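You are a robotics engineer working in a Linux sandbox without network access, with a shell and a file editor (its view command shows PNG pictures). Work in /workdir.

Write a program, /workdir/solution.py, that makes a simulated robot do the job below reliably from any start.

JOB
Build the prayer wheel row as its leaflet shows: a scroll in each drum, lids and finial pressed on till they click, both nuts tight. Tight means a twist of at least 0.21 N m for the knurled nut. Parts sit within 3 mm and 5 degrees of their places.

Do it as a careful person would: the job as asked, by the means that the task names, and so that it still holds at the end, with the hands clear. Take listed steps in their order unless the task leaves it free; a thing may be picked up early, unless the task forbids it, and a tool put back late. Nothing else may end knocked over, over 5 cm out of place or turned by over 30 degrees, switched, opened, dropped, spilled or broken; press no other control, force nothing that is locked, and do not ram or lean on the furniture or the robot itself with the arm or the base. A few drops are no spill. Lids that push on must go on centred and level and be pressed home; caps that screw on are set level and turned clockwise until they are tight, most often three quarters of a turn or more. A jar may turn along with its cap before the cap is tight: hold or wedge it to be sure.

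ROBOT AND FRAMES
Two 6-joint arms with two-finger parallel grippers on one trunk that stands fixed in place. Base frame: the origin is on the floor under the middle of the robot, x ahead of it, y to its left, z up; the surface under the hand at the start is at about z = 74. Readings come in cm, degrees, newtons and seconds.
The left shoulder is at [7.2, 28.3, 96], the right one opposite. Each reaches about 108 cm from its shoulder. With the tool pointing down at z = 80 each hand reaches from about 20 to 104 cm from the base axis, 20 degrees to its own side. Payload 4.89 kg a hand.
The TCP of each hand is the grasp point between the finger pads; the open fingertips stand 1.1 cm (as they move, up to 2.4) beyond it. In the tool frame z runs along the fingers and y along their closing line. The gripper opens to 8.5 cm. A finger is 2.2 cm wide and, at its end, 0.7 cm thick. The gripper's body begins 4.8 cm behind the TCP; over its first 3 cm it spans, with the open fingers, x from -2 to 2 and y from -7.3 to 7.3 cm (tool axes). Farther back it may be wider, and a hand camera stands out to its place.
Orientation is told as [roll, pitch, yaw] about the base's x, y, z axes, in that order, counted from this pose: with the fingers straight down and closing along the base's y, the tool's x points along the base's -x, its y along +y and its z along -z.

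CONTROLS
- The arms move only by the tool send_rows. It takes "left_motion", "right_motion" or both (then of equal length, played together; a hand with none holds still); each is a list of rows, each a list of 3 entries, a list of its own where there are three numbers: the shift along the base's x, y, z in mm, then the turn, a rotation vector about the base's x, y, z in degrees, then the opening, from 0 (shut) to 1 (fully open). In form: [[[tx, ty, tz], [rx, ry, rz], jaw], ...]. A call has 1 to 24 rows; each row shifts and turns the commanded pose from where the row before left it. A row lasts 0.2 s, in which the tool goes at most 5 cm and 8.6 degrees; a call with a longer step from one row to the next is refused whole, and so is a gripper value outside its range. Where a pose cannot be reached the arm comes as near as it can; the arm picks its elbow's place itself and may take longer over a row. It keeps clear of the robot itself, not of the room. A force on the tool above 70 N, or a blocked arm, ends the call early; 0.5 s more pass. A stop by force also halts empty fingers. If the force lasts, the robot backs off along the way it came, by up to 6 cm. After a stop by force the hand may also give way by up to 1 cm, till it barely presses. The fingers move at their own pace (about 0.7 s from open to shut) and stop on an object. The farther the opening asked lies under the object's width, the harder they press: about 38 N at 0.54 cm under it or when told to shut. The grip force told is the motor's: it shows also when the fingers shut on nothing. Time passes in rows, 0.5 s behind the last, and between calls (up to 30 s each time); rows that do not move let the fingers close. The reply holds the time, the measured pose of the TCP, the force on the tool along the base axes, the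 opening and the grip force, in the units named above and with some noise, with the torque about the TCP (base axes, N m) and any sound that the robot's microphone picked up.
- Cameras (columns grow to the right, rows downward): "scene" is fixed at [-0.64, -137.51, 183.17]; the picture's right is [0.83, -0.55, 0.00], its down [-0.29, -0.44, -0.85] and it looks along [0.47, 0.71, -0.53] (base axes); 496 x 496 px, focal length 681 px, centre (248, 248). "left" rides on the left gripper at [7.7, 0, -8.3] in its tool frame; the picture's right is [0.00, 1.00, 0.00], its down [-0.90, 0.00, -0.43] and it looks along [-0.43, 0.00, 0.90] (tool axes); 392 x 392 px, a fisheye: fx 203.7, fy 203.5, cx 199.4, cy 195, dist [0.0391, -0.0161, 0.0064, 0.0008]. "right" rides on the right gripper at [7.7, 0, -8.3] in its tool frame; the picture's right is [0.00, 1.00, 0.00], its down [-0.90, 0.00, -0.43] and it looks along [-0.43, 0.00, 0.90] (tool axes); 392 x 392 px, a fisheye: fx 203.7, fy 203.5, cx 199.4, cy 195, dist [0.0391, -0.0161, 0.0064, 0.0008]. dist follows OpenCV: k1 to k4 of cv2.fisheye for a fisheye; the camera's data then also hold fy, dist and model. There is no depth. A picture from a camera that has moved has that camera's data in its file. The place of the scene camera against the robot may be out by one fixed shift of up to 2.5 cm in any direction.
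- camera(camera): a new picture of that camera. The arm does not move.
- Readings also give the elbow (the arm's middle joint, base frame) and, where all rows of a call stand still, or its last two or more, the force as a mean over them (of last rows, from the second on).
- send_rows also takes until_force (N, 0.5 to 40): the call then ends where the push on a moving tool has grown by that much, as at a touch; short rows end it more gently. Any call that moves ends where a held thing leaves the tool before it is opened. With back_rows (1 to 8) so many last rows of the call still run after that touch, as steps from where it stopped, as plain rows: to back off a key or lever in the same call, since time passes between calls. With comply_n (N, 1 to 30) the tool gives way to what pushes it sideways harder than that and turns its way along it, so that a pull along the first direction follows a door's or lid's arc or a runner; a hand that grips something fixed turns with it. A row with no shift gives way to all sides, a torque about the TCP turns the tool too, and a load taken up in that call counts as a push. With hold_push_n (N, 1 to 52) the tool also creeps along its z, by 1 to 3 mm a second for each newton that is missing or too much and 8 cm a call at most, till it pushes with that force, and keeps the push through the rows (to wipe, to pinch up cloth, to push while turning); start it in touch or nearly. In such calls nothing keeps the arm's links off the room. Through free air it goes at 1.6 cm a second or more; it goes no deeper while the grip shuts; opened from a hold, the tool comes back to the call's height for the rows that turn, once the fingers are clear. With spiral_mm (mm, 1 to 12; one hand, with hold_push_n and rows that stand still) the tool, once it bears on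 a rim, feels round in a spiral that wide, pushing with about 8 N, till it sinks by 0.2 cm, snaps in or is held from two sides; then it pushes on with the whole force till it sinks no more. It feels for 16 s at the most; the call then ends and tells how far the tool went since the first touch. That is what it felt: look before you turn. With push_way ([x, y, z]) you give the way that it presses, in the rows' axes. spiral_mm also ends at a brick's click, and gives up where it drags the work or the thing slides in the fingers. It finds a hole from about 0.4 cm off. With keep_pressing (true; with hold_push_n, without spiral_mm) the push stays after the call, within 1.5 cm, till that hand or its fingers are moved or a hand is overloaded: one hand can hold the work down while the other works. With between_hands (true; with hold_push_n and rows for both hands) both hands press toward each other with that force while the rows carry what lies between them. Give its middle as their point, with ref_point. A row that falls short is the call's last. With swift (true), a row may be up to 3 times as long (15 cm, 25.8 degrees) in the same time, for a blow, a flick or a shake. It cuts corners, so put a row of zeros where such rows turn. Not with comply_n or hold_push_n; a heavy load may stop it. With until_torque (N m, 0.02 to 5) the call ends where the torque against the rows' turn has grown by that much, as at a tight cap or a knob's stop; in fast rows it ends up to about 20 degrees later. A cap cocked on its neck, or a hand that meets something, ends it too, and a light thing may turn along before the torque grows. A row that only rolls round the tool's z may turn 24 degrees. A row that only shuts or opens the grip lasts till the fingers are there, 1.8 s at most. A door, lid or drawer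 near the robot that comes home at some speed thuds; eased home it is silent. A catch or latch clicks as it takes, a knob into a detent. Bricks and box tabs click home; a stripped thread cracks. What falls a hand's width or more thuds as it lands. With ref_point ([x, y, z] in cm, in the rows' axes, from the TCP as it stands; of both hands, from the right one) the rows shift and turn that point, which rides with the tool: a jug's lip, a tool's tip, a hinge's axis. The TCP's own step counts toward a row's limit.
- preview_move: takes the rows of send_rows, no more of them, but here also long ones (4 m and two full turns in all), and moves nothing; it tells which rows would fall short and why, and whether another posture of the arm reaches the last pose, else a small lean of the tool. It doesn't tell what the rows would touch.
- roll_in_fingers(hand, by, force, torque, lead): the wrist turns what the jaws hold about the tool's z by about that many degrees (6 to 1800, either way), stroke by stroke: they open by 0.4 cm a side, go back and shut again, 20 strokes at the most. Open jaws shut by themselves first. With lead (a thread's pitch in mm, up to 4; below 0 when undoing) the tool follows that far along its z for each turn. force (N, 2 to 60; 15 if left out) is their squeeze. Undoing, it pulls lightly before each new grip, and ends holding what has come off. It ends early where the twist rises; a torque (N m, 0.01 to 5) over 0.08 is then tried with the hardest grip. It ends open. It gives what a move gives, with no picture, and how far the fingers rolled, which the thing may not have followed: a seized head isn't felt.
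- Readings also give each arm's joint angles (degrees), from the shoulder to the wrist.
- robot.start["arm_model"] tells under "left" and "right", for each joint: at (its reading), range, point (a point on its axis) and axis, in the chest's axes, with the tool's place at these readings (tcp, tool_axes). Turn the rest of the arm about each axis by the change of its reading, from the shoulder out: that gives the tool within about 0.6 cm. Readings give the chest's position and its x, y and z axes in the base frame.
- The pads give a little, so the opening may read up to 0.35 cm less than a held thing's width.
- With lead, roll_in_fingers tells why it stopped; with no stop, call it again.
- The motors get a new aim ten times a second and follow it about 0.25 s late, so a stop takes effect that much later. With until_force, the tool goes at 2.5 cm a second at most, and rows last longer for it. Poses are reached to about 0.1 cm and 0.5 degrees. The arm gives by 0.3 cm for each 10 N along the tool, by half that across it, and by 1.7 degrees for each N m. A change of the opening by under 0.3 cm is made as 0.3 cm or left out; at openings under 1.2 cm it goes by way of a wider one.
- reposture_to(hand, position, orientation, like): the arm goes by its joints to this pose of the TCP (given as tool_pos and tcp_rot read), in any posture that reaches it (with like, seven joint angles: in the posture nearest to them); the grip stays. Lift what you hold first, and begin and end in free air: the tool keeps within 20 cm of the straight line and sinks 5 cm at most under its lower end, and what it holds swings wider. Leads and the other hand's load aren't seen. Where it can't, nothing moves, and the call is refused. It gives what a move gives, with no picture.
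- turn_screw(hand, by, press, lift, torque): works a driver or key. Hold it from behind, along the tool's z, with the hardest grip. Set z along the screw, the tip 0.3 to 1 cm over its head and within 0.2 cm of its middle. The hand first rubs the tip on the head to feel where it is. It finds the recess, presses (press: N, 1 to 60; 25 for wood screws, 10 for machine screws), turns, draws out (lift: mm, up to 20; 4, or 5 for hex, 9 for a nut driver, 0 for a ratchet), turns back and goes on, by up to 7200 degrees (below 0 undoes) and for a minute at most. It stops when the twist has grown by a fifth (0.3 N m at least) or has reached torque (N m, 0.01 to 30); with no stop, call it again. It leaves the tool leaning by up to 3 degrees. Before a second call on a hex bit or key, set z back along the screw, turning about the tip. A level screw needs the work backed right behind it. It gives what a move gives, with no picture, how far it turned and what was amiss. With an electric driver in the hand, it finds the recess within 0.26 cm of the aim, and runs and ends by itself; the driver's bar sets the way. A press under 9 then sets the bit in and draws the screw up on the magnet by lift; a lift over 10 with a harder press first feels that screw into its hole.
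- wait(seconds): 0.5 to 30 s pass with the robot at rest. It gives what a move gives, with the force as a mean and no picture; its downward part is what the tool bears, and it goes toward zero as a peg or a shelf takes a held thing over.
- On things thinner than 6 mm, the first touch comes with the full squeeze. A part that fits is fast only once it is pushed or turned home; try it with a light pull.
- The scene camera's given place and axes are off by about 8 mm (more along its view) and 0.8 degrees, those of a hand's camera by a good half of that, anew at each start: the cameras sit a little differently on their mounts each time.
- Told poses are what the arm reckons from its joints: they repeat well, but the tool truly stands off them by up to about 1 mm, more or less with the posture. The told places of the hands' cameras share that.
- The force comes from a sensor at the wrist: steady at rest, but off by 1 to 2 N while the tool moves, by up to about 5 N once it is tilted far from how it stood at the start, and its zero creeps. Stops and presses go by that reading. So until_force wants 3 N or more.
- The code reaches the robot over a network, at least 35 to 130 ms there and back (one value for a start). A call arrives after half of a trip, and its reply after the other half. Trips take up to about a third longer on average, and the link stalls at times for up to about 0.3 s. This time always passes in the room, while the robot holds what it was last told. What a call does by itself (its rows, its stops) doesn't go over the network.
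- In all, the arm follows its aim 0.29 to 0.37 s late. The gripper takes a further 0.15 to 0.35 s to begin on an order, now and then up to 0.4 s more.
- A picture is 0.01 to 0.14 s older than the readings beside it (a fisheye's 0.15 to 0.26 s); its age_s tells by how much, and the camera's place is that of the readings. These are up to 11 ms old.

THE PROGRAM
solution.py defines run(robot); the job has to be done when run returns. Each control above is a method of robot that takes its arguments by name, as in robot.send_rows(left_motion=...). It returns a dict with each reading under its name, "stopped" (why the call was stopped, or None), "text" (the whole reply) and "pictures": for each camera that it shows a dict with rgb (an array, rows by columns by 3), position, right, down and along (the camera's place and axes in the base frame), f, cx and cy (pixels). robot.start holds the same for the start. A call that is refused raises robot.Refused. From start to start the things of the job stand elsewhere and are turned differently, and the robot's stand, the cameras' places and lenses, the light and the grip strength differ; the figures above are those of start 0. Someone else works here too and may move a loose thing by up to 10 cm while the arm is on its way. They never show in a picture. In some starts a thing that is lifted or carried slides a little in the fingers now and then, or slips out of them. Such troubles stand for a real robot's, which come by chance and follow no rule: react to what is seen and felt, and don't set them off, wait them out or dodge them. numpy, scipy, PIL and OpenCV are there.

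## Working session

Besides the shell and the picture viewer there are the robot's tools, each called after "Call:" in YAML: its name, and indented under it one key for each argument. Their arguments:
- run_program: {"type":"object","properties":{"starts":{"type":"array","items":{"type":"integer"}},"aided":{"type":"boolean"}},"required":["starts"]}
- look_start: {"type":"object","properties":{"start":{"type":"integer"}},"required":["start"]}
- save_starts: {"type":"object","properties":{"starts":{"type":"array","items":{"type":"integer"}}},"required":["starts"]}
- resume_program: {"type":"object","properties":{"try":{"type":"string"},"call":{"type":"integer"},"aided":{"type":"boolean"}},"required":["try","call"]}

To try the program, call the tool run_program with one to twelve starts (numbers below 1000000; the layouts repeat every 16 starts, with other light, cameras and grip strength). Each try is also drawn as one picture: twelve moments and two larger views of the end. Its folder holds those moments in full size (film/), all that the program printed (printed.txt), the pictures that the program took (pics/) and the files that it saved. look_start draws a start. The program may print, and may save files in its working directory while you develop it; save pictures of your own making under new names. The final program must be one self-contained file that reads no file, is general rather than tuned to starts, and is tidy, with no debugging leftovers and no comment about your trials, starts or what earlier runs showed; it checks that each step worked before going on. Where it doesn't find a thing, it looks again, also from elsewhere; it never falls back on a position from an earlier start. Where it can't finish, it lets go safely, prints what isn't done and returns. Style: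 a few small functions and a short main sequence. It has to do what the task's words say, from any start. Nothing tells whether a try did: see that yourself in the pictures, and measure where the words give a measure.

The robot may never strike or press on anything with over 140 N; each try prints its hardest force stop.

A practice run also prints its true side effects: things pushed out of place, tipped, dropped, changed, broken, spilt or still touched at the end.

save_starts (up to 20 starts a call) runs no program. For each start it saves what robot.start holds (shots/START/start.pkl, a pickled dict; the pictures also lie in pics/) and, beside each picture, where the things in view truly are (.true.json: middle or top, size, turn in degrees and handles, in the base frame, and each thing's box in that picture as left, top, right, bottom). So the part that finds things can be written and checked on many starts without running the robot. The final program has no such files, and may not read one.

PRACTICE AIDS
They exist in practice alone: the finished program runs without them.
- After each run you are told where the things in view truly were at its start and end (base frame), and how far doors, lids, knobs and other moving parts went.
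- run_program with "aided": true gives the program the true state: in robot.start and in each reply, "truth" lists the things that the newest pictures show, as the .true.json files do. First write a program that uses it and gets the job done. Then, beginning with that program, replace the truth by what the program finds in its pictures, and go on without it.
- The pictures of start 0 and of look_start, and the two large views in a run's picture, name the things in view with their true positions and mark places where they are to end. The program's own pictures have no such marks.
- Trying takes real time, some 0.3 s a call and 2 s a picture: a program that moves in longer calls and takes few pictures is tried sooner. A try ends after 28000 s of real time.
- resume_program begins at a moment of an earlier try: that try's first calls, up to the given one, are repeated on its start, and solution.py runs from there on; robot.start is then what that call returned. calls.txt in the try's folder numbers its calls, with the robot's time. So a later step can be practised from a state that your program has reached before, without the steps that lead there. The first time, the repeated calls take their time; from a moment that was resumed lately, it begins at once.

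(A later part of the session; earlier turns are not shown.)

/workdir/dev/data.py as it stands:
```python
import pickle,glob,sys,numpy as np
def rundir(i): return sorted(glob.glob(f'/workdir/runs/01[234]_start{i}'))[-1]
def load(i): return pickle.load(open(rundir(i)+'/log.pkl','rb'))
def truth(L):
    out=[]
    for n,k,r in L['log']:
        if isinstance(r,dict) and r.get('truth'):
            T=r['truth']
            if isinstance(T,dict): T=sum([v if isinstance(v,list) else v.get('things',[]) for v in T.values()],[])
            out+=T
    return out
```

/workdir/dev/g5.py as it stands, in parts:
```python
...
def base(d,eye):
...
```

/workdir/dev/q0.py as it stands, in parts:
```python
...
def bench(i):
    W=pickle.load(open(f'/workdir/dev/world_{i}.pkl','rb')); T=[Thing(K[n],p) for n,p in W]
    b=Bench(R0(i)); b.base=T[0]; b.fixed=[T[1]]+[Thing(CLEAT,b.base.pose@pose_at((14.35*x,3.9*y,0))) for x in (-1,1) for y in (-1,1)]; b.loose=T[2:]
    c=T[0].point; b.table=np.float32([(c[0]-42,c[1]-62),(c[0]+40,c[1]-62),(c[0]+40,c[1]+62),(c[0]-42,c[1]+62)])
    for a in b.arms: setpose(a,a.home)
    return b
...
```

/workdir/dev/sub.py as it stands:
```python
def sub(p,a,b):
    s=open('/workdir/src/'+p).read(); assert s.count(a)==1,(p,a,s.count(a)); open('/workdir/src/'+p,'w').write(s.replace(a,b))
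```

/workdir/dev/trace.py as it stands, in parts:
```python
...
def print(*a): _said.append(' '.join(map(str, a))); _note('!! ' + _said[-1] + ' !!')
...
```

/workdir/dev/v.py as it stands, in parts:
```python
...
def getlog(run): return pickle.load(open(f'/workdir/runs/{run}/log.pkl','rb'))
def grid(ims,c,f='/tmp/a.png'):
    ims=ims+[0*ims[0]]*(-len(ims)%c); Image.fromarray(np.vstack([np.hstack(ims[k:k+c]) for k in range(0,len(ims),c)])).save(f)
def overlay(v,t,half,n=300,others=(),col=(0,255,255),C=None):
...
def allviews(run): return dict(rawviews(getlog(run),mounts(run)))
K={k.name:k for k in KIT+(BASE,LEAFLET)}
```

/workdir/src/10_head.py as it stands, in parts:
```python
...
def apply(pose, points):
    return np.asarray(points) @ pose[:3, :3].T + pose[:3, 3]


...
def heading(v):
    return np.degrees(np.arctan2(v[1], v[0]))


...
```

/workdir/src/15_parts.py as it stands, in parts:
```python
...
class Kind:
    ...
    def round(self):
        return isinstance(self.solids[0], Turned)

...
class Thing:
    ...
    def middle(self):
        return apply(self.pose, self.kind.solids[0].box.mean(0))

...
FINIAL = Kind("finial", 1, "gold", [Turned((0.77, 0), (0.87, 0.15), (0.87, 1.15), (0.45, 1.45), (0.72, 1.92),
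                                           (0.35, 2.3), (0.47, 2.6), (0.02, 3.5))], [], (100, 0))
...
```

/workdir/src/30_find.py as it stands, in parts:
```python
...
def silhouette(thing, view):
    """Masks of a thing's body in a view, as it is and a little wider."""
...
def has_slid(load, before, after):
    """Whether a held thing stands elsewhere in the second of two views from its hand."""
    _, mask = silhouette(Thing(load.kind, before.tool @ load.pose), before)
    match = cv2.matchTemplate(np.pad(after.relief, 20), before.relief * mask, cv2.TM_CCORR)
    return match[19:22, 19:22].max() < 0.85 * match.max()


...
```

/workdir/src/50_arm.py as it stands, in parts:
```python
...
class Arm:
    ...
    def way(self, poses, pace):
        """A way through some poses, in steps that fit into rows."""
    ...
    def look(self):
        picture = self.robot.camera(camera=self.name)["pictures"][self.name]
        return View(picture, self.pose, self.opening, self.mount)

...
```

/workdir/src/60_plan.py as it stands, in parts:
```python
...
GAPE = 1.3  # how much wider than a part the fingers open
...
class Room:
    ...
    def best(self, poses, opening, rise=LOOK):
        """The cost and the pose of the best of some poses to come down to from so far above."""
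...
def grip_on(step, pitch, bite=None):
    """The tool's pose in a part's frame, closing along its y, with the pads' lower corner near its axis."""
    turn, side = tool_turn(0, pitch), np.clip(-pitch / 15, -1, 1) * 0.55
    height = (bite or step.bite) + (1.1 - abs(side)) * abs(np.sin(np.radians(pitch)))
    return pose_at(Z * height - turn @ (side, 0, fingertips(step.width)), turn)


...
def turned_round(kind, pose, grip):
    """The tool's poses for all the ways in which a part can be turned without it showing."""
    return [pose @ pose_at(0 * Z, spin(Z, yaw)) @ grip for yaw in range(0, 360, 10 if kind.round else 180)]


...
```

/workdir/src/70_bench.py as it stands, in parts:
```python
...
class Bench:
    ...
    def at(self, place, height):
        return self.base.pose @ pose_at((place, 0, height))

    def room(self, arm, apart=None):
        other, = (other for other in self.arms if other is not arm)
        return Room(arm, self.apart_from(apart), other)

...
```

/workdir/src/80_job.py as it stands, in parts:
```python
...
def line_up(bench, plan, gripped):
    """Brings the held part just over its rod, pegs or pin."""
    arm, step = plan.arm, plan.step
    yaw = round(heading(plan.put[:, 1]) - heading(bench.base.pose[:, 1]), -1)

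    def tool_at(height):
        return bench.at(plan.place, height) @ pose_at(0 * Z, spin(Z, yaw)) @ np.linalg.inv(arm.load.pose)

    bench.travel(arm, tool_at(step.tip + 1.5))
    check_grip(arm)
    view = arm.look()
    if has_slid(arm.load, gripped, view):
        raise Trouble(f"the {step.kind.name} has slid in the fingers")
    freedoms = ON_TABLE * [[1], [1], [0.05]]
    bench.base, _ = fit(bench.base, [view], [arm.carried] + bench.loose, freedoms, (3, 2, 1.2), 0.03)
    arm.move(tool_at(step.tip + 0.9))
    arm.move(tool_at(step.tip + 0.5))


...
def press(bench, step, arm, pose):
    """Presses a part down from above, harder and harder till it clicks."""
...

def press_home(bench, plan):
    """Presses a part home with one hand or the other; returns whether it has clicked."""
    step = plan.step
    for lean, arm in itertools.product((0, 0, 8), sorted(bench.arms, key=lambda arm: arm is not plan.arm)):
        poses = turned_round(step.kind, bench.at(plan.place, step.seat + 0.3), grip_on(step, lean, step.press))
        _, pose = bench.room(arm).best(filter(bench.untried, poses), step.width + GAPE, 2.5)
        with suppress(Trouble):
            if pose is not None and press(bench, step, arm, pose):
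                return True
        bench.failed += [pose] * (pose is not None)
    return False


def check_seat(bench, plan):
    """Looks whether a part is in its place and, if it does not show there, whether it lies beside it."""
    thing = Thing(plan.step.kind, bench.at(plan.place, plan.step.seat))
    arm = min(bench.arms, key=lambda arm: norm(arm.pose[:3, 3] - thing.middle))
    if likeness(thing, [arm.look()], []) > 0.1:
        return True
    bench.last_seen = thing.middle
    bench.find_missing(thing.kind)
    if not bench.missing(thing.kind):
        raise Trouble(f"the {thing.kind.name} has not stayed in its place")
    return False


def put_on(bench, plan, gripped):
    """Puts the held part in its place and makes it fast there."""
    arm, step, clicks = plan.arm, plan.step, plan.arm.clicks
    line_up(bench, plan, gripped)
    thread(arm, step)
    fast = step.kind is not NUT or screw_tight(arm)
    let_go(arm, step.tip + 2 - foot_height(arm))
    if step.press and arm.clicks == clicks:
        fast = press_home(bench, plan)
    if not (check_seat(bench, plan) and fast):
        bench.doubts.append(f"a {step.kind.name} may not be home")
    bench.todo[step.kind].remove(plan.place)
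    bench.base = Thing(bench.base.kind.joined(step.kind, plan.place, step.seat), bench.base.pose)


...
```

Call:
run_program:
  starts: [48,49,50,51,52,54,55,56,57,60,61,62]

```text
start 48: the program ran to its end; ended at 1844 s after 669 calls; force stops 0; side effects: none; picture: runs/021_start48/film.png
truly, at the start (base frame, cm): bearing collar middle [83.1, 22.3, 74.6], turned 90.0 degrees; copper drum middle [67.7, 10.0, 76.6], turned -173.0 degrees; prayer scroll middle [70.1, 0.2, 75.9], turned 171.0 degrees; bearing collar middle [57.3, 16.8, 74.6], turned 70.0 degrees; copper drum middle [56.5, 32.0, 76.6], turned -101.0 degrees; prayer scroll middle [87.9, 32.5, 75.9], turned -80.0 degrees; bearing collar middle [75.1, -15.4, 74.6], turned -49.0 degrees; copper drum middle [80.8, 37.0, 76.6], turned 82.0 degrees; prayer scroll middle [91.0, 41.5, 75.9], turned 57.0 degrees; turned post middle [111.9, -32.3, 78.5], turned 88.0 degrees; turned post middle [92.8, -19.1, 78.5], turned -159.0 degrees; top beam middle [55.1, -8.7, 75.1], turned 125.0 degrees; ridged roof middle [87.8, -37.3, 76.2], turned -76.0 degrees; drum lid middle [93.9, -11.9, 75.4], turned 76.0 degrees; drum lid middle [97.6, 30.1, 75.4], turned -1.0 degrees; drum lid middle [101.9, 21.8, 75.4], turned -168.0 degrees
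truly, at the end (base frame, cm): copper drum middle [83.0, -9.0, 80.2], turned -161.0 degrees; copper drum middle [82.9, 5.0, 80.2], turned -145.0 degrees; copper drum middle [83.0, -2.0, 80.2], turned 35.0 degrees; turned post middle [82.9, 10.8, 80.9], turned 53.0 degrees; turned post middle [83.0, -14.8, 80.9], turned -97.0 degrees; top beam middle [82.9, -2.1, 86.5], turned -90.0 degrees; ridged roof middle [82.8, -2.1, 89.0], turned 90.0 degrees; drum lid middle [83.0, -9.0, 83.6], turned 43.0 degrees; drum lid middle [82.9, 5.0, 83.6], turned -21.0 degrees; drum lid middle [83.0, -2.0, 83.6], turned -178.0 degrees; knurled nut middle [83.0, -14.8, 88.0], turned 113.0 degrees; knurled nut middle [83.0, 10.8, 88.0], turned -22.0 degrees; roof finial middle [82.8, -2.1, 92.1], turned -121.0 degrees
7 mishaps; ['The prayer wheel row is built.'] end t=1844.4 calls=670 cpu=67 mem=326

start 49: the program ran to its end; ended at 2197 s after 794 calls; force stops 0; side effects: none; picture: runs/021_start49/film.png
truly, at the start (base frame, cm): bearing collar middle [95.6, 7.9, 74.6], turned -105.0 degrees; copper drum middle [93.9, 23.0, 76.6], turned -116.0 degrees; prayer scroll middle [68.3, 38.4, 75.9], turned -170.0 degrees; bearing collar middle [69.6, -2.0, 74.6], turned 88.0 degrees; copper drum middle [58.5, 15.1, 76.6], turned 49.0 degrees; prayer scroll middle [111.2, 44.8, 75.9], turned 100.0 degrees; bearing collar middle [77.9, 29.0, 74.6], turned -3.0 degrees; copper drum middle [92.6, 44.0, 76.6], turned -102.0 degrees; prayer scroll middle [86.1, 28.7, 75.9], turned -153.0 degrees; turned post middle [86.1, -24.2, 78.5], turned -113.0 degrees; turned post middle [97.1, -4.5, 78.5], turned -26.0 degrees; top beam middle [64.6, -21.8, 75.1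], turned -176.0 degrees; ridged roof middle [78.9, -43.1, 76.2], turned -145.0 degrees; drum lid middle [95.1, 32.0, 75.4], turned 70.0 degrees; drum lid middle [74.6, 60.0, 75.4], turned 80.0 degrees; drum lid middle [84.7, 62.5, 75.4], turned 54.0 degrees
truly, at the end (base frame, cm): copper drum middle [82.9, 1.1, 80.2], turned -136.0 degrees; copper drum middle [82.9, 8.2, 80.2], turned 34.0 degrees; copper drum middle [82.9, 15.1, 80.2], turned -152.0 degrees; turned post middle [82.8, -4.7, 80.9], turned -53.0 degrees; turned post middle [82.9, 21.0, 80.9], turned 142.0 degrees; top beam middle [82.9, 8.2, 86.5], turned 90.0 degrees; ridged roof middle [82.9, 8.2, 89.0], turned -90.0 degrees; drum lid middle [82.9, 1.1, 83.6], turned 48.0 degrees; drum lid middle [82.9, 15.1, 83.6], turned 49.0 degrees; drum lid middle [82.9, 8.2, 83.6], turned 12.0 degrees; knurled nut middle [82.9, -4.7, 88.0], turned -108.0 degrees; knurled nut middle [82.9, 20.9, 88.0], turned 97.0 degrees; roof finial middle [75.6, -10.4, 74.7], turned 61.0 degrees
11 mishaps; ['Not done: 1 x finial not put on.'] end t=2196.9 calls=795 cpu=107 mem=386

start 50: the program ran to its end; ended at 1346 s after 464 calls; force stops 0; side effects: none; picture: runs/021_start50/film.png
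truly, at the start (base frame, cm): bearing collar middle [66.7, 14.5, 74.6], turned 179.0 degrees; copper drum middle [90.0, 57.7, 76.6], turned -87.0 degrees; prayer scroll middle [94.0, 30.7, 75.9], turned -84.0 degrees; bearing collar middle [74.8, 21.9, 74.6], turned 42.0 degrees; copper drum middle [63.5, 27.2, 76.6], turned 102.0 degrees; prayer scroll middle [71.2, 37.2, 75.9], turned -79.0 degrees; bearing collar middle [63.4, 5.1, 74.6], turned 156.0 degrees; copper drum middle [61.4, 58.1, 76.6], turned 133.0 degrees; prayer scroll middle [90.1, 48.2, 75.9], turned 159.0 degrees; turned post middle [96.6, 8.0, 78.5], turned 168.0 degrees; turned post middle [94.2, -24.6, 78.5], turned 43.0 degrees; top beam middle [69.0, -23.1, 75.1], turned -93.0 degrees; ridged roof middle [82.4, -22.0, 76.2], turned -75.0 degrees; drum lid middle [83.2, 34.3, 75.4], turned -60.0 degrees; drum lid middle [79.9, 60.2, 75.4], turned -68.0 degrees; drum lid middle [67.3, 49.0, 75.4], turned 54.0 degrees
truly, at the end (base frame, cm): copper drum middle [83.0, 1.0, 80.2], turned -146.0 degrees; copper drum middle [83.0, 15.0, 80.2], turned 59.0 degrees; copper drum middle [83.1, 8.0, 80.2], turned 75.0 degrees; turned post middle [83.1, 20.8, 80.9], turned -106.0 degrees; turned post middle [83.0, -4.8, 80.9], turned 103.0 degrees; top beam middle [83.1, 8.1, 86.5], turned -90.0 degrees; ridged roof middle [83.1, 8.0, 89.0], turned -90.0 degrees; drum lid middle [83.0, 1.0, 83.6], turned -88.0 degrees; drum lid middle [83.1, 8.0, 83.6], turned -115.0 degrees; drum lid middle [83.0, 15.0, 83.6], turned 2.0 degrees; knurled nut middle [83.0, -4.8, 88.0], turned -72.0 degrees; knurled nut middle [83.0, 20.8, 88.0], turned -105.0 degrees; roof finial middle [83.1, 8.0, 92.1],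 turned -92.0 degrees
1 mishaps; ['The prayer wheel row is built.'] end t=1346.4 calls=465 cpu=38 mem=331

start 51: the program ran to its end; ended at 1459 s after 483 calls; force stops 0; side effects: none; picture: runs/021_start51/film.png
truly, at the start (base frame, cm): bearing collar middle [67.2, -7.8, 74.6], turned 152.0 degrees; copper drum middle [63.1, 21.0, 76.6], turned -73.0 degrees; prayer scroll middle [93.5, 7.1, 75.9], turned -44.0 degrees; bearing collar middle [66.9, -17.0, 74.6], turned 152.0 degrees; copper drum middle [92.2, 17.0, 76.6], turned -155.0 degrees; prayer scroll middle [93.3, 27.5, 75.9], turned 14.0 degrees; bearing collar middle [65.6, -25.4, 74.6], turned 13.0 degrees; copper drum middle [91.9, 44.2, 76.6], turned 95.0 degrees; prayer scroll middle [65.1, 34.5, 75.9], turned 147.0 degrees; turned post middle [59.6, -30.5, 78.5], turned -151.0 degrees; turned post middle [65.4, -30.3, 78.5], turned -175.0 degrees; top beam middle [100.3, -30.7, 75.1], turned -87.0 degrees; ridged roof middle [87.6, -30.0, 76.2], turned -86.0 degrees; drum lid middle [80.9, 37.4, 75.4], turned -176.0 degrees; drum lid middle [68.9, 1.0, 75.4], turned -135.0 degrees; drum lid middle [78.1, 22.3, 75.4], turned 72.0 degrees
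truly, at the end (base frame, cm): copper drum middle [83.0, 4.9, 80.2], turned -104.0 degrees; copper drum middle [82.9, -9.1, 80.2], turned 175.0 degrees; copper drum middle [83.0, -2.1, 80.2], turned 44.0 degrees; turned post middle [82.9, -14.8, 80.9], turned -98.0 degrees; turned post middle [82.9, 10.7, 80.9], turned 166.0 degrees; top beam middle [83.0, -2.1, 86.5], turned 90.0 degrees; ridged roof middle [83.0, -2.2, 89.0], turned 90.0 degrees; drum lid middle [83.0, 4.9, 83.6], turned 142.0 degrees; drum lid middle [82.9, -9.1, 83.6], turned -137.0 degrees; drum lid middle [83.0, -2.1, 83.6], turned 59.0 degrees; knurled nut middle [83.0, -14.8, 88.0], turned -93.0 degrees; knurled nut middle [83.0, 10.8, 88.0], turned 144.0 degrees; roof finial middle [83.0, -2.2, 92.1], turned -89.0 degrees
0 mishaps; ['The prayer wheel row is built.'] end t=1458.6 calls=484 cpu=47 mem=325

start 52: the program ran to its end; ended at 1866 s after 653 calls; force stops 0; side effects: none; picture: runs/021_start52/film.png
truly, at the start (base frame, cm): bearing collar middle [58.7, 11.0, 74.6], turned -63.0 degrees; copper drum middle [72.2, 12.8, 76.6], turned -154.0 degrees; prayer scroll middle [93.3, 0.3, 75.9], turned 56.0 degrees; bearing collar middle [97.9, -17.5, 74.6], turned 171.0 degrees; copper drum middle [65.8, -8.6, 76.6], turned -154.0 degrees; prayer scroll middle [88.7, 24.7, 75.9], turned 16.0 degrees; bearing collar middle [89.3, -35.8, 74.6], turned 144.0 degrees; copper drum middle [55.9, 23.6, 76.6], turned 104.0 degrees; prayer scroll middle [75.1, 21.1, 75.9], turned -42.0 degrees; turned post middle [60.4, -33.1, 78.5], turned 174.0 degrees; turned post middle [73.8, -15.7, 78.5], turned 114.0 degrees; top beam middle [70.5, -34.9, 75.1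], turned -91.0 degrees; ridged roof middle [80.1, -34.6, 76.2], turned -90.0 degrees; drum lid middle [93.7, 35.6, 75.4], turned -70.0 degrees; drum lid middle [95.3, 15.0, 75.4], turned 138.0 degrees; drum lid middle [75.5, 28.2, 75.4], turned 180.0 degrees
truly, at the end (base frame, cm): copper drum middle [83.0, 0.1, 80.2], turned 180.0 degrees; copper drum middle [83.0, -7.0, 80.2], turned -135.0 degrees; copper drum middle [83.0, -14.0, 80.2], turned 106.0 degrees; turned post middle [83.0, -19.6, 80.9], turned -143.0 degrees; turned post middle [83.0, 5.9, 80.9], turned 86.0 degrees; top beam middle [83.1, -6.9, 86.5], turned 90.0 degrees; ridged roof middle [83.1, -7.0, 89.0], turned -90.0 degrees; drum lid middle [83.0, -7.0, 83.6], turned -102.0 degrees; drum lid middle [83.0, -14.0, 83.6], turned 133.0 degrees; drum lid middle [83.0, 0.1, 83.6], turned 160.0 degrees; knurled nut middle [83.0, -19.7, 88.0], turned 140.0 degrees; knurled nut middle [83.0, 5.9, 88.0], turned 22.0 degrees; roof finial middle [83.1, -7.0, 92.1], turned -138.0 degrees
6 mishaps; ['The prayer wheel row is built.'] end t=1866.4 calls=654 cpu=81 mem=300

start 54: the program ran to its end; ended at 1449 s after 483 calls; force stops 0; side effects: none; picture: runs/021_start54/film.png
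truly, at the start (base frame, cm): bearing collar middle [61.6, 6.2, 74.6], turned 76.0 degrees; copper drum middle [72.7, 5.3, 76.6], turned -64.0 degrees; prayer scroll middle [104.9, 34.0, 75.9], turned -22.0 degrees; bearing collar middle [71.8, -13.2, 74.6], turned 14.0 degrees; copper drum middle [57.0, 25.4, 76.6], turned -173.0 degrees; prayer scroll middle [67.9, 15.7, 75.9], turned 31.0 degrees; bearing collar middle [60.0, -23.8, 74.6], turned -64.0 degrees; copper drum middle [84.0, 11.1, 76.6], turned 165.0 degrees; prayer scroll middle [97.7, -9.7, 75.9], turned -135.0 degrees; turned post middle [64.1, -17.5, 78.5], turned -126.0 degrees; turned post middle [94.1, -47.0, 78.5], turned 126.0 degrees; top beam middle [71.3, -46.4, 75.1], turned -90.0 degrees; ridged roof middle [82.6, -47.1, 76.2], turned -106.0 degrees; drum lid middle [81.3, 22.8, 75.4], turned 122.0 degrees; drum lid middle [100.8, 22.1, 75.4], turned 170.0 degrees; drum lid middle [78.2, 38.9, 75.4], turned 149.0 degrees
truly, at the end (base frame, cm): copper drum middle [82.9, -11.9, 80.2], turned -67.0 degrees; copper drum middle [82.9, -19.0, 80.2], turned -178.0 degrees; copper drum middle [82.9, -5.0, 80.2], turned 117.0 degrees; turned post middle [82.9, -24.7, 80.9], turned -76.0 degrees; turned post middle [82.8, 0.8, 80.9], turned -163.0 degrees; top beam middle [82.9, -12.1, 86.5], turned 90.0 degrees; ridged roof middle [82.9, -12.0, 89.0], turned -90.0 degrees; drum lid middle [82.9, -11.9, 83.6], turned 79.0 degrees; drum lid middle [82.9, -19.0, 83.6], turned 158.0 degrees; drum lid middle [82.9, -5.0, 83.6], turned 136.0 degrees; knurled nut middle [82.9, -24.8, 88.0], turned 162.0 degrees; knurled nut middle [82.9, 0.8, 88.0], turned 63.0 degrees; roof finial middle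 [82.9, -12.0, 92.1], turned -52.0 degrees
1 mishaps; ['The prayer wheel row is built.'] end t=1448.8 calls=484 cpu=48 mem=325

start 55: the program ran to its end; ended at 1472 s after 521 calls; force stops 0; side effects: none; picture: runs/021_start55/film.png
truly, at the start (base frame, cm): bearing collar middle [59.6, 20.3, 74.6], turned -139.0 degrees; copper drum middle [76.8, 56.4, 76.6], turned 41.0 degrees; prayer scroll middle [68.7, 11.5, 75.9], turned -78.0 degrees; bearing collar middle [66.3, -2.6, 74.6], turned -131.0 degrees; copper drum middle [94.4, 49.1, 76.6], turned 170.0 degrees; prayer scroll middle [68.1, 31.6, 75.9], turned -173.0 degrees; bearing collar middle [64.3, -10.6, 74.6], turned -119.0 degrees; copper drum middle [57.3, 41.6, 76.6], turned -101.0 degrees; prayer scroll middle [93.5, 34.6, 75.9], turned -17.0 degrees; turned post middle [91.0, 5.8, 78.5], turned -37.0 degrees; turned post middle [75.4, 2.2, 78.5], turned 73.0 degrees; top beam middle [73.0, -29.0, 75.1], turned -90.0 degrees; ridged roof middle [89.7, -27.2, 76.2], turned 157.0 degrees; drum lid middle [76.1, 36.9, 75.4], turned -76.0 degrees; drum lid middle [80.4, 24.5, 75.4], turned 42.0 degrees; drum lid middle [108.7, 30.3, 75.4], turned -175.0 degrees
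truly, at the end (base frame, cm): copper drum middle [83.0, 3.1, 80.2], turned -20.0 degrees; copper drum middle [82.9, -3.9, 80.2], turned 125.0 degrees; copper drum middle [83.0, 10.1, 80.2], turned -146.0 degrees; turned post middle [82.9, -9.7, 80.9], turned -72.0 degrees; turned post middle [82.9, 15.8, 80.9], turned 33.0 degrees; top beam middle [83.0, 3.1, 86.5], turned 90.0 degrees; ridged roof middle [83.0, 3.1, 89.0], turned -90.0 degrees; drum lid middle [83.0, 10.1, 83.6], turned -105.0 degrees; drum lid middle [83.0, 3.1, 83.6], turned 19.0 degrees; drum lid middle [82.9, -3.9, 83.6], turned -179.0 degrees; knurled nut middle [83.0, 15.9, 88.0], turned 87.0 degrees; knurled nut middle [82.9, -9.7, 88.0], turned 62.0 degrees; roof finial middle [83.0, 3.1, 92.1], turned -84.0 degrees
2 mishaps; ['The prayer wheel row is built.'] end t=1472.0 calls=522 cpu=56 mem=327

start 56: the program ran to its end; ended at 1532 s after 519 calls; force stops 0; side effects: none; picture: runs/021_start56/film.png
truly, at the start (base frame, cm): bearing collar middle [73.8, 9.6, 74.6], turned 21.0 degrees; copper drum middle [84.5, 32.1, 76.6], turned -129.0 degrees; prayer scroll middle [92.2, 12.1, 75.9], turned -141.0 degrees; bearing collar middle [86.9, -27.7, 74.6], turned 90.0 degrees; copper drum middle [71.5, 20.5, 76.6], turned -109.0 degrees; prayer scroll middle [57.5, 37.5, 75.9], turned 50.0 degrees; bearing collar middle [74.1, 0.1, 74.6], turned 62.0 degrees; copper drum middle [53.2, 9.8, 76.6], turned 110.0 degrees; prayer scroll middle [99.9, 32.6, 75.9], turned -112.0 degrees; turned post middle [86.6, -41.4, 78.5], turned 161.0 degrees; turned post middle [75.1, -8.4, 78.5], turned -69.0 degrees; top beam middle [74.1, -33.2, 75.1], turned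 -93.0 degrees; ridged roof middle [60.9, -38.0, 76.2], turned -128.0 degrees; drum lid middle [91.2, 21.7, 75.4], turned -173.0 degrees; drum lid middle [53.6, 21.6, 75.4], turned -123.0 degrees; drum lid middle [76.5, 42.3, 75.4], turned -152.0 degrees
truly, at the end (base frame, cm): copper drum middle [83.0, -8.9, 80.2], turned -168.0 degrees; copper drum middle [83.0, -1.9, 80.2], turned -141.0 degrees; copper drum middle [83.0, 5.0, 80.2], turned 96.0 degrees; turned post middle [82.9, 10.8, 80.9], turned -153.0 degrees; turned post middle [83.0, -14.8, 80.9], turned -27.0 degrees; top beam middle [82.9, -1.8, 86.5], turned 90.0 degrees; ridged roof middle [82.9, -1.8, 89.0], turned -90.0 degrees; drum lid middle [83.0, -8.9, 83.6], turned 178.0 degrees; drum lid middle [83.0, 5.0, 83.6], turned -132.0 degrees; drum lid middle [83.0, -1.9, 83.6], turned -178.0 degrees; knurled nut middle [83.0, -14.7, 88.0], turned 68.0 degrees; knurled nut middle [82.9, 10.9, 88.0], turned -126.0 degrees; roof finial middle [82.9, -1.8, 92.1], turned 87.0 degrees
2 mishaps; ['The prayer wheel row is built.'] end t=1532.2 calls=520 cpu=68 mem=324

start 57: the program ran to its end; ended at 1561 s after 508 calls; force stops 0; side effects: none; picture: runs/021_start57/film.png
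truly, at the start (base frame, cm): bearing collar middle [76.4, -31.0, 74.6], turned 60.0 degrees; copper drum middle [78.8, 17.3, 76.6], turned -7.0 degrees; prayer scroll middle [78.6, 28.3, 75.9], turned -161.0 degrees; bearing collar middle [86.0, 10.6, 74.6], turned 134.0 degrees; copper drum middle [54.1, 7.7, 76.6], turned -137.0 degrees; prayer scroll middle [94.3, 0.4, 75.9], turned 9.0 degrees; bearing collar middle [57.9, -26.1, 74.6], turned 12.0 degrees; copper drum middle [65.3, 20.0, 76.6], turned -46.0 degrees; prayer scroll middle [74.5, 37.6, 75.9], turned 41.0 degrees; turned post middle [103.7, -48.6, 78.5], turned 56.0 degrees; turned post middle [85.4, -43.9, 78.5], turned -90.0 degrees; top beam middle [67.6, -31.6, 75.1], turned -91.0 degrees; ridged roof middle [76.9, -47.9, 76.2], turned -78.0 degrees; drum lid middle [72.0, 4.0, 75.4], turned -42.0 degrees; drum lid middle [94.6, 22.3, 75.4], turned -101.0 degrees; drum lid middle [100.7, 33.6, 75.4], turned 29.0 degrees
truly, at the end (base frame, cm): copper drum middle [82.9, -4.9, 80.2], turned -59.0 degrees; copper drum middle [82.9, -11.9, 80.2], turned -146.0 degrees; copper drum middle [82.9, -18.9, 80.2], turned -47.0 degrees; turned post middle [82.9, 0.9, 80.9], turned 127.0 degrees; turned post middle [82.8, -24.6, 80.9], turned -18.0 degrees; top beam middle [82.9, -12.0, 86.5], turned 90.0 degrees; ridged roof middle [82.8, -12.0, 89.0], turned 90.0 degrees; drum lid middle [82.9, -18.9, 83.6], turned -68.0 degrees; drum lid middle [82.9, -4.9, 83.6], turned -132.0 degrees; drum lid middle [82.9, -11.9, 83.6], turned -12.0 degrees; knurled nut middle [82.9, -24.7, 88.0], turned -157.0 degrees; knurled nut middle [82.9, 0.9, 88.0], turned -132.0 degrees; roof finial middle [82.8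, -12.0, 92.1], turned -90.0 degrees
1 mishaps; ['The prayer wheel row is built.'] end t=1560.8 calls=509 cpu=46 mem=327

start 60: the program ran to its end; ended at 1477 s after 498 calls; force stops 0; side effects: none; picture: runs/021_start60/film.png
truly, at the start (base frame, cm): bearing collar middle [54.1, -20.0, 74.6], turned -35.0 degrees; copper drum middle [62.8, 7.3, 76.6], turned 10.0 degrees; prayer scroll middle [96.3, 2.3, 75.9], turned 4.0 degrees; bearing collar middle [74.5, 4.3, 74.6], turned 169.0 degrees; copper drum middle [54.0, 11.0, 76.6], turned -153.0 degrees; prayer scroll middle [52.7, 26.5, 75.9], turned -8.0 degrees; bearing collar middle [91.8, -17.6, 74.6], turned 97.0 degrees; copper drum middle [71.1, 12.6, 76.6], turned 58.0 degrees; prayer scroll middle [84.8, 26.1, 75.9], turned 87.0 degrees; turned post middle [86.5, -48.4, 78.5], turned 146.0 degrees; turned post middle [93.2, -41.4, 78.5], turned -127.0 degrees; top beam middle [72.2, -29.8, 75.1], turned -88.0 degrees; ridged roof middle [82.4, -30.3, 76.2], turned -94.0 degrees; drum lid middle [62.3, 19.5, 75.4], turned 169.0 degrees; drum lid middle [91.3, 50.6, 75.4], turned 123.0 degrees; drum lid middle [93.8, 29.8, 75.4], turned 160.0 degrees
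truly, at the end (base frame, cm): copper drum middle [82.9, 4.9, 80.2], turned -9.0 degrees; copper drum middle [82.9, -9.1, 80.2], turned -153.0 degrees; copper drum middle [82.9, -2.1, 80.2], turned 68.0 degrees; turned post middle [83.0, -14.8, 80.9], turned -142.0 degrees; turned post middle [82.9, 10.7, 80.9], turned -62.0 degrees; top beam middle [82.9, -2.2, 86.5], turned 90.0 degrees; ridged roof middle [82.9, -2.1, 89.0], turned -90.0 degrees; drum lid middle [82.9, 4.9, 83.6], turned 159.0 degrees; drum lid middle [82.9, -2.1, 83.6], turned 93.0 degrees; drum lid middle [82.9, -9.1, 83.6], turned 133.0 degrees; knurled nut middle [83.0, -14.9, 88.0], turned 76.0 degrees; knurled nut middle [82.9, 10.7, 88.0], turned 23.0 degrees; roof finial middle [82.9, -2.1, 92.1], turned -88.0 degrees
1 mishaps; ['The prayer wheel row is built.'] end t=1477.4 calls=499 cpu=59 mem=328

start 61: the program ran to its end; ended at 1548 s after 550 calls; force stops 0; side effects: none; picture: runs/021_start61/film.png
truly, at the start (base frame, cm): bearing collar middle [91.0, -1.5, 74.6], turned 144.0 degrees; copper drum middle [98.2, 40.6, 76.6], turned 9.0 degrees; prayer scroll middle [54.3, 7.5, 75.9], turned 95.0 degrees; bearing collar middle [71.6, 13.9, 74.6], turned 89.0 degrees; copper drum middle [71.8, 24.3, 76.6], turned 44.0 degrees; prayer scroll middle [71.1, 32.5, 75.9], turned -87.0 degrees; bearing collar middle [55.7, -9.9, 74.6], turned -36.0 degrees; copper drum middle [83.4, 50.5, 76.6], turned -168.0 degrees; prayer scroll middle [109.8, 24.5, 75.9], turned -83.0 degrees; turned post middle [59.6, -16.0, 78.5], turned -170.0 degrees; turned post middle [92.4, -17.9, 78.5], turned 118.0 degrees; top beam middle [71.2, -25.4, 75.1], turned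 -85.0 degrees; ridged roof middle [79.7, -25.1, 76.2], turned -89.0 degrees; drum lid middle [80.5, 25.1, 75.4], turned 12.0 degrees; drum lid middle [70.6, 43.5, 75.4], turned -110.0 degrees; drum lid middle [82.0, 40.2, 75.4], turned -109.0 degrees
truly, at the end (base frame, cm): copper drum middle [83.0, -4.0, 80.2], turned -41.0 degrees; copper drum middle [83.0, 10.1, 80.2], turned 5.0 degrees; copper drum middle [83.0, 3.0, 80.2], turned 132.0 degrees; turned post middle [83.1, -9.8, 80.9], turned -119.0 degrees; turned post middle [83.0, 15.9, 80.9], turned 173.0 degrees; top beam middle [83.1, 3.2, 86.5], turned 90.0 degrees; ridged roof middle [83.1, 3.1, 89.0], turned -90.0 degrees; drum lid middle [83.0, -4.0, 83.6], turned -16.0 degrees; drum lid middle [83.0, 10.1, 83.6], turned -132.0 degrees; drum lid middle [83.0, 3.0, 83.6], turned -132.0 degrees; knurled nut middle [83.0, -9.7, 88.0], turned 109.0 degrees; knurled nut middle [82.9, 15.9, 88.0], turned 136.0 degrees; roof finial middle [83.1, 3.1, 92.1], turned -90.0 degrees
2 mishaps; ['The prayer wheel row is built.'] end t=1547.7 calls=551 cpu=53 mem=301

start 62: the program ran to its end; ended at 1381 s after 474 calls; force stops 0; side effects: none; picture: runs/021_start62/film.png
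truly, at the start (base frame, cm): bearing collar middle [70.5, 24.3, 74.6], turned -75.0 degrees; copper drum middle [73.3, 15.3, 76.6], turned -111.0 degrees; prayer scroll middle [104.9, 36.1, 75.9], turned -92.0 degrees; bearing collar middle [60.7, 8.3, 74.6], turned -85.0 degrees; copper drum middle [78.8, 37.7, 76.6], turned 149.0 degrees; prayer scroll middle [90.7, 46.4, 75.9], turned 132.0 degrees; bearing collar middle [91.9, 16.6, 74.6], turned -139.0 degrees; copper drum middle [57.8, 41.2, 76.6], turned 85.0 degrees; prayer scroll middle [94.7, 37.4, 75.9], turned 30.0 degrees; turned post middle [101.5, -25.3, 78.5], turned -65.0 degrees; turned post middle [92.9, -2.9, 78.5], turned 130.0 degrees; top beam middle [80.7, -28.4, 75.1], turned -65.0 degrees; ridged roof middle [54.5, -11.5, 76.2], turned 77.0 degrees; drum lid middle [93.6, 27.0, 75.4], turned 96.0 degrees; drum lid middle [95.2, 8.9, 75.4], turned -138.0 degrees; drum lid middle [71.3, 53.7, 75.4], turned -160.0 degrees
truly, at the end (base frame, cm): copper drum middle [82.9, 15.1, 80.2], turned -138.0 degrees; copper drum middle [82.9, 1.1, 80.2], turned 99.0 degrees; copper drum middle [82.9, 8.1, 80.2], turned 45.0 degrees; turned post middle [82.9, 20.9, 80.9], turned 4.0 degrees; turned post middle [82.9, -4.7, 80.9], turned 161.0 degrees; top beam middle [82.8, 8.1, 86.5], turned 90.0 degrees; ridged roof middle [82.8, 8.1, 89.0], turned 90.0 degrees; drum lid middle [82.9, 8.1, 83.6], turned 76.0 degrees; drum lid middle [82.9, 1.1, 83.6], turned -94.0 degrees; drum lid middle [82.9, 15.1, 83.6], turned 173.0 degrees; knurled nut middle [82.9, -4.7, 88.0], turned -174.0 degrees; knurled nut middle [82.9, 20.9, 88.0], turned -51.0 degrees; roof finial middle [82.8, 8.1, 92.1],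 turned -129.0 degrees
0 mishaps; ['The prayer wheel row is built.'] end t=1381.0 calls=475 cpu=44 mem=312
```

```bash
cd /workdir/runs && cat > ../dev/brief.sh <<'E'
#!/bin/bash
# lines with mishaps only
for d in "$@"; do echo "== $d"; grep -E 'Mishap|Giving|REACH|CRASH|Traceback|may not|stock 1[0-8]|SURVEY.*SURVEY|push50' /workdir/runs/$d/trace.txt | sed 's/look([^)]*) //; s/ p([^)]*)s[0-9]*//; s/b([^)]*)s[0-9]* //; s/!! Mishap: the \(left\|right\) arm was stopped on its way. !!/!stop/g; s/!! Mishap: //g; s/\. !!/!/g' | cut -c1-330; done
E
chmod +x ../dev/brief.sh; ../dev/brief.sh $(ls -d 021_*)
```

```text
== 021_start48
#106 drum/0 l lean0 (57,32)->7.0 g4.96 the drum has slid in the fingers! T0.67 INSPECT(57,32)=drum/0(56.5,32.1) 
#169 drum/0 l lean0 (81,37)->0 g4.93 <LEFT> !stop INSPECT(81,37)=drum/0(80.9,37.8) 
#208 scroll/0 r lean0 (70,0)->-7.0 g3.48 <thud> <LEFT> !stop INSPECT(76,-4)=scroll/90(72.7,3.3) 
#540 roof/0 r lean0 (88,-37)->0 g1.59 <thud> <LEFT> !stop INSPECT(85,-37)=roof/0(87.5,-37.6) 
#560 roof/0 r lean0 (88,-38)->0 g1.59 <LEFT> !stop INSPECT(87,-38)=roof/0(87.5,-37.5) 
#579 roof/0 r lean0 (88,-38)->0 g1.59 <thud> <LEFT> !stop INSPECT(60,-20)=roof/0(60.6,-21.5) 
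#600 roof/0 r lean0 (61,-22)->0 g1.59 the roof has slid in the fingers! T0.57 INSPECT(60,-22)=roof/0(60.4,-21.6) 
== 021_start49
SURVEY SURVEY stock 19/19 base (83.03,8.18) 90.1 
#316 post/0 r lean0 (86,-24)->-12.8 g2.43 the post has slid in the fingers! T-0.32 INSPECT(86,-24)=post/0(86.3,-24.3) 
#361 post/0 r lean32u (97,-4)->12.8 g2.64 <LEFT> !stop INSPECT(97,-4)=post/90(93.5,-.6) 
#423 post/0 l lean0 (61,-2)->12.8 g2.48 the post has slid in the fingers! T1.09 INSPECT(61,-2)=post/0(61.3,-1.9) 
#573 finial/100 l lean28u (66,11)->0 g1.76 the finial has slid in the fingers! T1.06 INSPECT(66,11)=finial/100(65.6,11.3) 
#602 finial/100 l lean28u (66,11)->0 g1.76 the finial has slid in the fingers! T1.08 INSPECT(66,11)=finial/100(65.6,11.3) 
#629 finial/100 l lean28u (66,11)->0 g1.76 <thud> <LEFT> !stop INSPECT(70,10)=finial/100(59.9,9.2) 
#647 finial/100 r lean28u (60,9)->0 g1.76 <thud> <LEFT> !stop INSPECT(62,8) SURVEY INSPECT(76,-11)=finial/100(76.0,-10.6) 
#696 finial/100 r lean28u (76,-11)->0 g1.76 the finial has slid in the fingers! T1.07 INSPECT(76,-11)=finial/100(75.9,-10.6) 
#722 finial/100 r lean28u (76,-11)->0 g1.76 the finial has slid in the fingers! T1.06 INSPECT(76,-11)=finial/100(75.8,-10.7) 
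#748 finial/100 r lean28u (76,-11)->0 g1.76 the finial has slid in the fingers! T1.04 INSPECT(76,-11)=finial/100(75.7,-10.5) 
#774 finial/100 r lean28u (76,-11)->0 g1.76 the finial has slid in the fingers! T1.07 !! Giving up: too many mishaps with the finial! !! Not done: 1 x finial not put on! 
== 021_start50
#73 collar/0 l lean0 (63,5)->0 g0.00 the collar was not gripped! INSPECT(63,5)=collar/0(70.1,7.8) 
== 021_start51
== 021_start52
#51 collar/0 r lean0 (59,11)->0 g2.81 <thud> <LEFT> !stop INSPECT(79,-4)=collar/0(74.2,.2) 
#88 collar/0 r lean0 (74,0)->-7.0 g2.59 <thud> <LEFT> !stop INSPECT(76,-2)=collar/0(74.2,.2) 
#125 collar/0 r lean16u (98,-17)->7.0 g2.81 <LEFT> !stop INSPECT(98,-17)=collar/0(98.1,-17.6) 
#292 lid/0 l lean8u (94,35)->0 g1.73 the lid has slid in the fingers! T0.58 INSPECT(94,35)=lid/0(93.5,35.4) 
#431 nut/0 r lean0 (93,-54)->-12.8 g2.88 <thud> <LEFT> !stop INSPECT(87,-34)=nut/131(91.2,-43.0) 
#539 nut/0 l lean0 (62,2)->12.8 g2.92 <thud> <LEFT> !stop INSPECT(68,3)=nut/90(58.5,-4.8) 
== 021_start54
#214 lid/0 l lean8u (78,39)->7.0 g0.00 the lid was not gripped! INSPECT(78,39)=lid/0(73.1,32.8) 
== 021_start55
#259 lid/0 l lean0 (80,25)->0 g1.88 <LEFT> !stop INSPECT(80,25)=lid/0(80.4,24.5) 
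#344 post/0 l lean16u (91,6)->-12.8 g2.65 the post has slid in the fingers! T0.51 INSPECT(91,6)=post/0(91.0,5.9) 
== 021_start56
#106 drum/0 l lean0 (53,10)->7.0 g4.97 <LEFT> !stop INSPECT(53,10)=drum/0(53.3,10.0) 
#357 nut/0 r lean0 (62,-11)->-12.8 g2.71 <thud> <LEFT> !stop INSPECT(70,-12)=nut/90(63.5,-11.5) 
== 021_start57
#93 collar/0 r lean0 (76,-31)->-7.0 g0.00 the collar was not gripped! INSPECT(76,-31)=collar/0(84.4,-35.7) 
== 021_start60
#243 lid/0 l lean0 (91,50)->0 g1.72 <LEFT> !stop INSPECT(91,51)=lid/0(93.7,51.7) 
== 021_start61
#168 drum/0 l lean8u (98,40)->-7.0 g5.04 <LEFT> !stop INSPECT(98,41)=drum/0(98.2,40.5) 
#496 finial/100 r lean28u (64,1)->0 g1.76 the finial has slid in the fingers! T1.06 INSPECT(64,1)=finial/100(64.0,1.1) 
== 021_start62
```

```bash
cd /workdir/dev && cat > e3.py <<'E'
from rp import *
ims=[]
for run,lo,hi in (('021_start49',573,602),('021_start49',696,722),('021_start49',722,748),('021_start61',496,510)):
    L=getlog(run); V=allviews(run)
    i,who,kind,b4,af=[f for f in L['fits'] if lo<f[0]<hi and f[1]=='pick_up'][0]
    a=V[i-1]; c=V[min(j for j in V if j>i)]; load=Thing(K[kind],np.linalg.inv(a.tool)@af)
    _,mask=silhouette(Thing(load.kind,af),a); m=cv2.matchTemplate(np.pad(c.relief,20),a.relief*mask,cv2.TM_CCORR)
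    print(run,m[19:22,19:22].max()/m.max(),np.subtract(np.unravel_index(m.argmax(),m.shape),20),m.max()/((a.relief*mask)**2).sum())
    ims+=[overlay(v,Thing(load.kind,v.tool@load.pose),3.5,280) for v in (a,c)]
grid(ims,4)
E
OMP_NUM_THREADS=1 python e3.py
```

```text
021_start49 0.7777451 [-15  18] 0.47179675
021_start49 0.64412415 [ 1 -3] 0.33446294
021_start49 0.73935735 [ 0 -3] 0.28102335
021_start61 0.74897 [-11   3] 0.2693052
```

View /tmp/a.png

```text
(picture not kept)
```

```bash
cd /workdir/dev && cat > e4.py <<'E'
from rp import *
import re
rows=[]
for d in sorted(glob.glob('/workdir/runs/02[01]_start*'))[int(sys.argv[1])::2]:
    run=d.split('/')[-1]; L=getlog(run); V=allviews(run)
    heads=[(int(m.group(1)),m.group(0)) for m in re.finditer(r'^#(\d+) .*$',open(d+'/trace.txt').read(),re.M)]
    for i,who,kind,b4,af in L['fits']:
        if who!='pick_up': continue
        line=[h for n,h in heads if n<=i][-1]; 
        if not(' b(' in line or 'has slid' in line): continue
        a=V[i-1]; j=min(j for j in V if j>i); c=V[j]
        _,mask=silhouette(Thing(K[kind],af),a); m=cv2.matchTemplate(np.pad(c.relief,20),a.relief*mask,cv2.TM_CCORR)
        off=np.subtract(np.unravel_index(m.argmax(),m.shape),20)
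        rows.append((run,i,j,kind,float(m[19:22,19:22].max()/m.max()),off.tolist(),float(m.max()/((a.relief*mask)**2).sum()),'slid' in line,'SPIRAL' in line))
pickle.dump(rows,open(f'/tmp/slid{sys.argv[1]}.pkl','wb'))
E
export OMP_NUM_THREADS=1; python e4.py 0 & python e4.py 1; wait; python - <<'E'
import pickle,numpy as np
R=sum([pickle.load(open(f'/tmp/slid{i}.pkl','rb')) for i in (0,1)],[])
for r in R:
    if r[4]<0.97: print(r[0],r[1],r[3],round(r[4],2),r[5],round(r[6],2),r[7],r[8])
for k in sorted({r[3] for r in R}):
    q=[r for r in R if r[3]==k and not r[7]]; print(k,len(q),'match',np.percentile([r[6] for r in q],[0,10,50]).round(2),'spirals',sum(r[8] for r in q))
E
```

```text
021_start48 115 drum -0.16 [-8, 0] 0.3 True False
021_start48 608 roof 0.74 [-4, 1] 0.4 True False
021_start48 651 finial 0.96 [0, -2] 0.31 False False
021_start52 299 lid -0.09 [-7, -1] 0.55 True False
021_start55 351 post 0.3 [-8, 0] 0.6 True False
021_start61 503 finial 0.75 [-11, 3] 0.27 True False
020_start35 1190 roof 0.77 [-5, 0] 0.28 True False
020_start42 1054 post 0.32 [-9, -1] 0.46 True False
021_start49 326 post 0.44 [3, 0] 0.64 True False
021_start49 431 post 0.44 [-11, 0] 0.45 True False
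021_start49 583 finial 0.78 [-15, 18] 0.47 True False
021_start49 610 finial 0.81 [-13, 17] 0.34 True False
021_start49 704 finial 0.64 [1, -3] 0.33 True False
021_start49 730 finial 0.74 [0, -3] 0.28 True False
021_start49 756 finial 0.82 [0, -2] 0.3 True False
021_start49 782 finial 0.84 [0, -3] 0.25 True False
021_start56 499 finial 0.89 [-10, 8] 0.28 False False
beam 16 match [0.73 0.76 0.81] spirals 10
collar 48 match [0.48 0.72 0.87] spirals 4
drum 47 match [0.49 0.6  0.7 ] spirals 2
finial 15 match [0.23 0.27 0.33] spirals 2
lid 45 match [0.44 0.59 0.69] spirals 11
nut 31 match [0.44 0.47 0.77] spirals 14
post 32 match [0.64 0.73 0.81] spirals 10
roof 16 match [0.54 0.66 0.73] spirals 3
scroll 48 match [0.71 0.8  0.87] spirals 1
```

```bash
cd /workdir/dev && python - <<'E'
from sub import sub
sub('80_job.py',"""    if has_slid(arm.load, gripped, view):
""","""    if step.kind is not FINIAL and has_slid(arm.load, gripped, view):  # stood up, the finial glints differently
""")
s=open('/workdir/src/80_job.py').read()
a=s.index('def press_home'); b=s.index('def check_seat'); c=s.index('def put_on')
seat=s[b:c]
new='''def press_home(bench, plan):
    """Presses a part home with one hand or the other; returns whether it has clicked."""
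    step = plan.step
    for lean, arm in itertools.product((0, 0, 8), sorted(bench.arms, key=lambda arm: arm is not plan.arm)):
        poses = turned_round(step.kind, bench.at(plan.place, step.seat + 0.3), grip_on(step, lean, step.press))
        _, pose = bench.room(arm).best(filter(bench.untried, poses), step.width + GAPE, 2.5)
        if pose is not None:
            with suppress(Trouble):
                if press(bench, step, arm, pose):
                    return True
            bench.failed.append(pose)
            check_seat(bench, plan)
    return False


'''
s=s[:a]+seat+new+s[c:]
open('/workdir/src/80_job.py','w').write(s)
sub('80_job.py',"""    if step.press and arm.clicks == clicks:
        fast = press_home(bench, plan)
    if not (check_seat(bench, plan) and fast):
""","""    fast &= check_seat(bench, plan)
    if step.press and arm.clicks == clicks:
        fast = press_home(bench, plan)
    if not fast:
""")
E
cat > q4.py <<'E'
from q0 import *
gaps={};ext={}
for i in range(16):
    b=bench(i); c=b.base.point
    for t in b.loose:
        g=b.room(b.arms[0],t).tree.query(apply(t.pose,t.kind.skin))[0].min(); gaps.setdefault(t.kind.name,[]).append(g); ext.setdefault(t.kind.name,[]).append(t.middle[:2]-c[:2])
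    print(i,c[:2].round(),(b.fixed[0].point-c)[:2].round(),round(heading(b.fixed[0].pose[:,0])),end=' | ')
print()
for k in gaps: e=np.array(ext[k]); print(k,np.percentile(gaps[k],[0,10,50]).round(1),e.min(0).round(),e.max(0).round())
E
OMP_NUM_THREADS=1 python q4.py
```

```text
0 [83. -2.] [31. -3.] 90 | 1 [83.  8.] [31.  8.] 95 | 2 [83.  8.] [ 31. -10.] 92 | 3 [83. -2.] [34.  2.] 88 | 4 [83. -7.] [31.  2.] 91 | 5 [83.  8.] [29.  6.] 82 | 6 [ 83. -12.] [ 32. -11.] 92 | 7 [83.  3.] [32. -3.] 92 | 8 [83. -2.] [30.  7.] 102 | 9 [ 83. -12.] [29. -0.] 93 | 10 [ 83. -12.] [32.  2.] 90 | 11 [83.  8.] [29.  3.] 97 | 12 [83. -2.] [33. -1.] 85 | 13 [83.  3.] [31. -8.] 86 | 14 [83.  8.] [31. -7.] 85 | 15 [ 68. -47.] [32. -1.] 84 | 
beam [0.8 2.5 3.5] [-28. -36.] [17. -7.]
roof [0.3 0.8 3.1] [-29. -51.] [  7. -20.]
drum [0.4 2.9 6.9] [-30.  -1.] [31. 54.]
post [2.1 2.6 4.6] [-23. -54.] [29.  3.]
lid [0.2 2.8 5.4] [-29. -10.] [26. 55.]
scroll [1.6 3.1 6.2] [-30.  -0.] [28. 50.]
collar [0.6 1.7 4.5] [-29. -29.] [15. 24.]
nut [1.4 3.  5. ] [-27. -48.] [24. -5.]
finial [0.2 1.3 4.4] [-25. -41.] [14. 17.]
```

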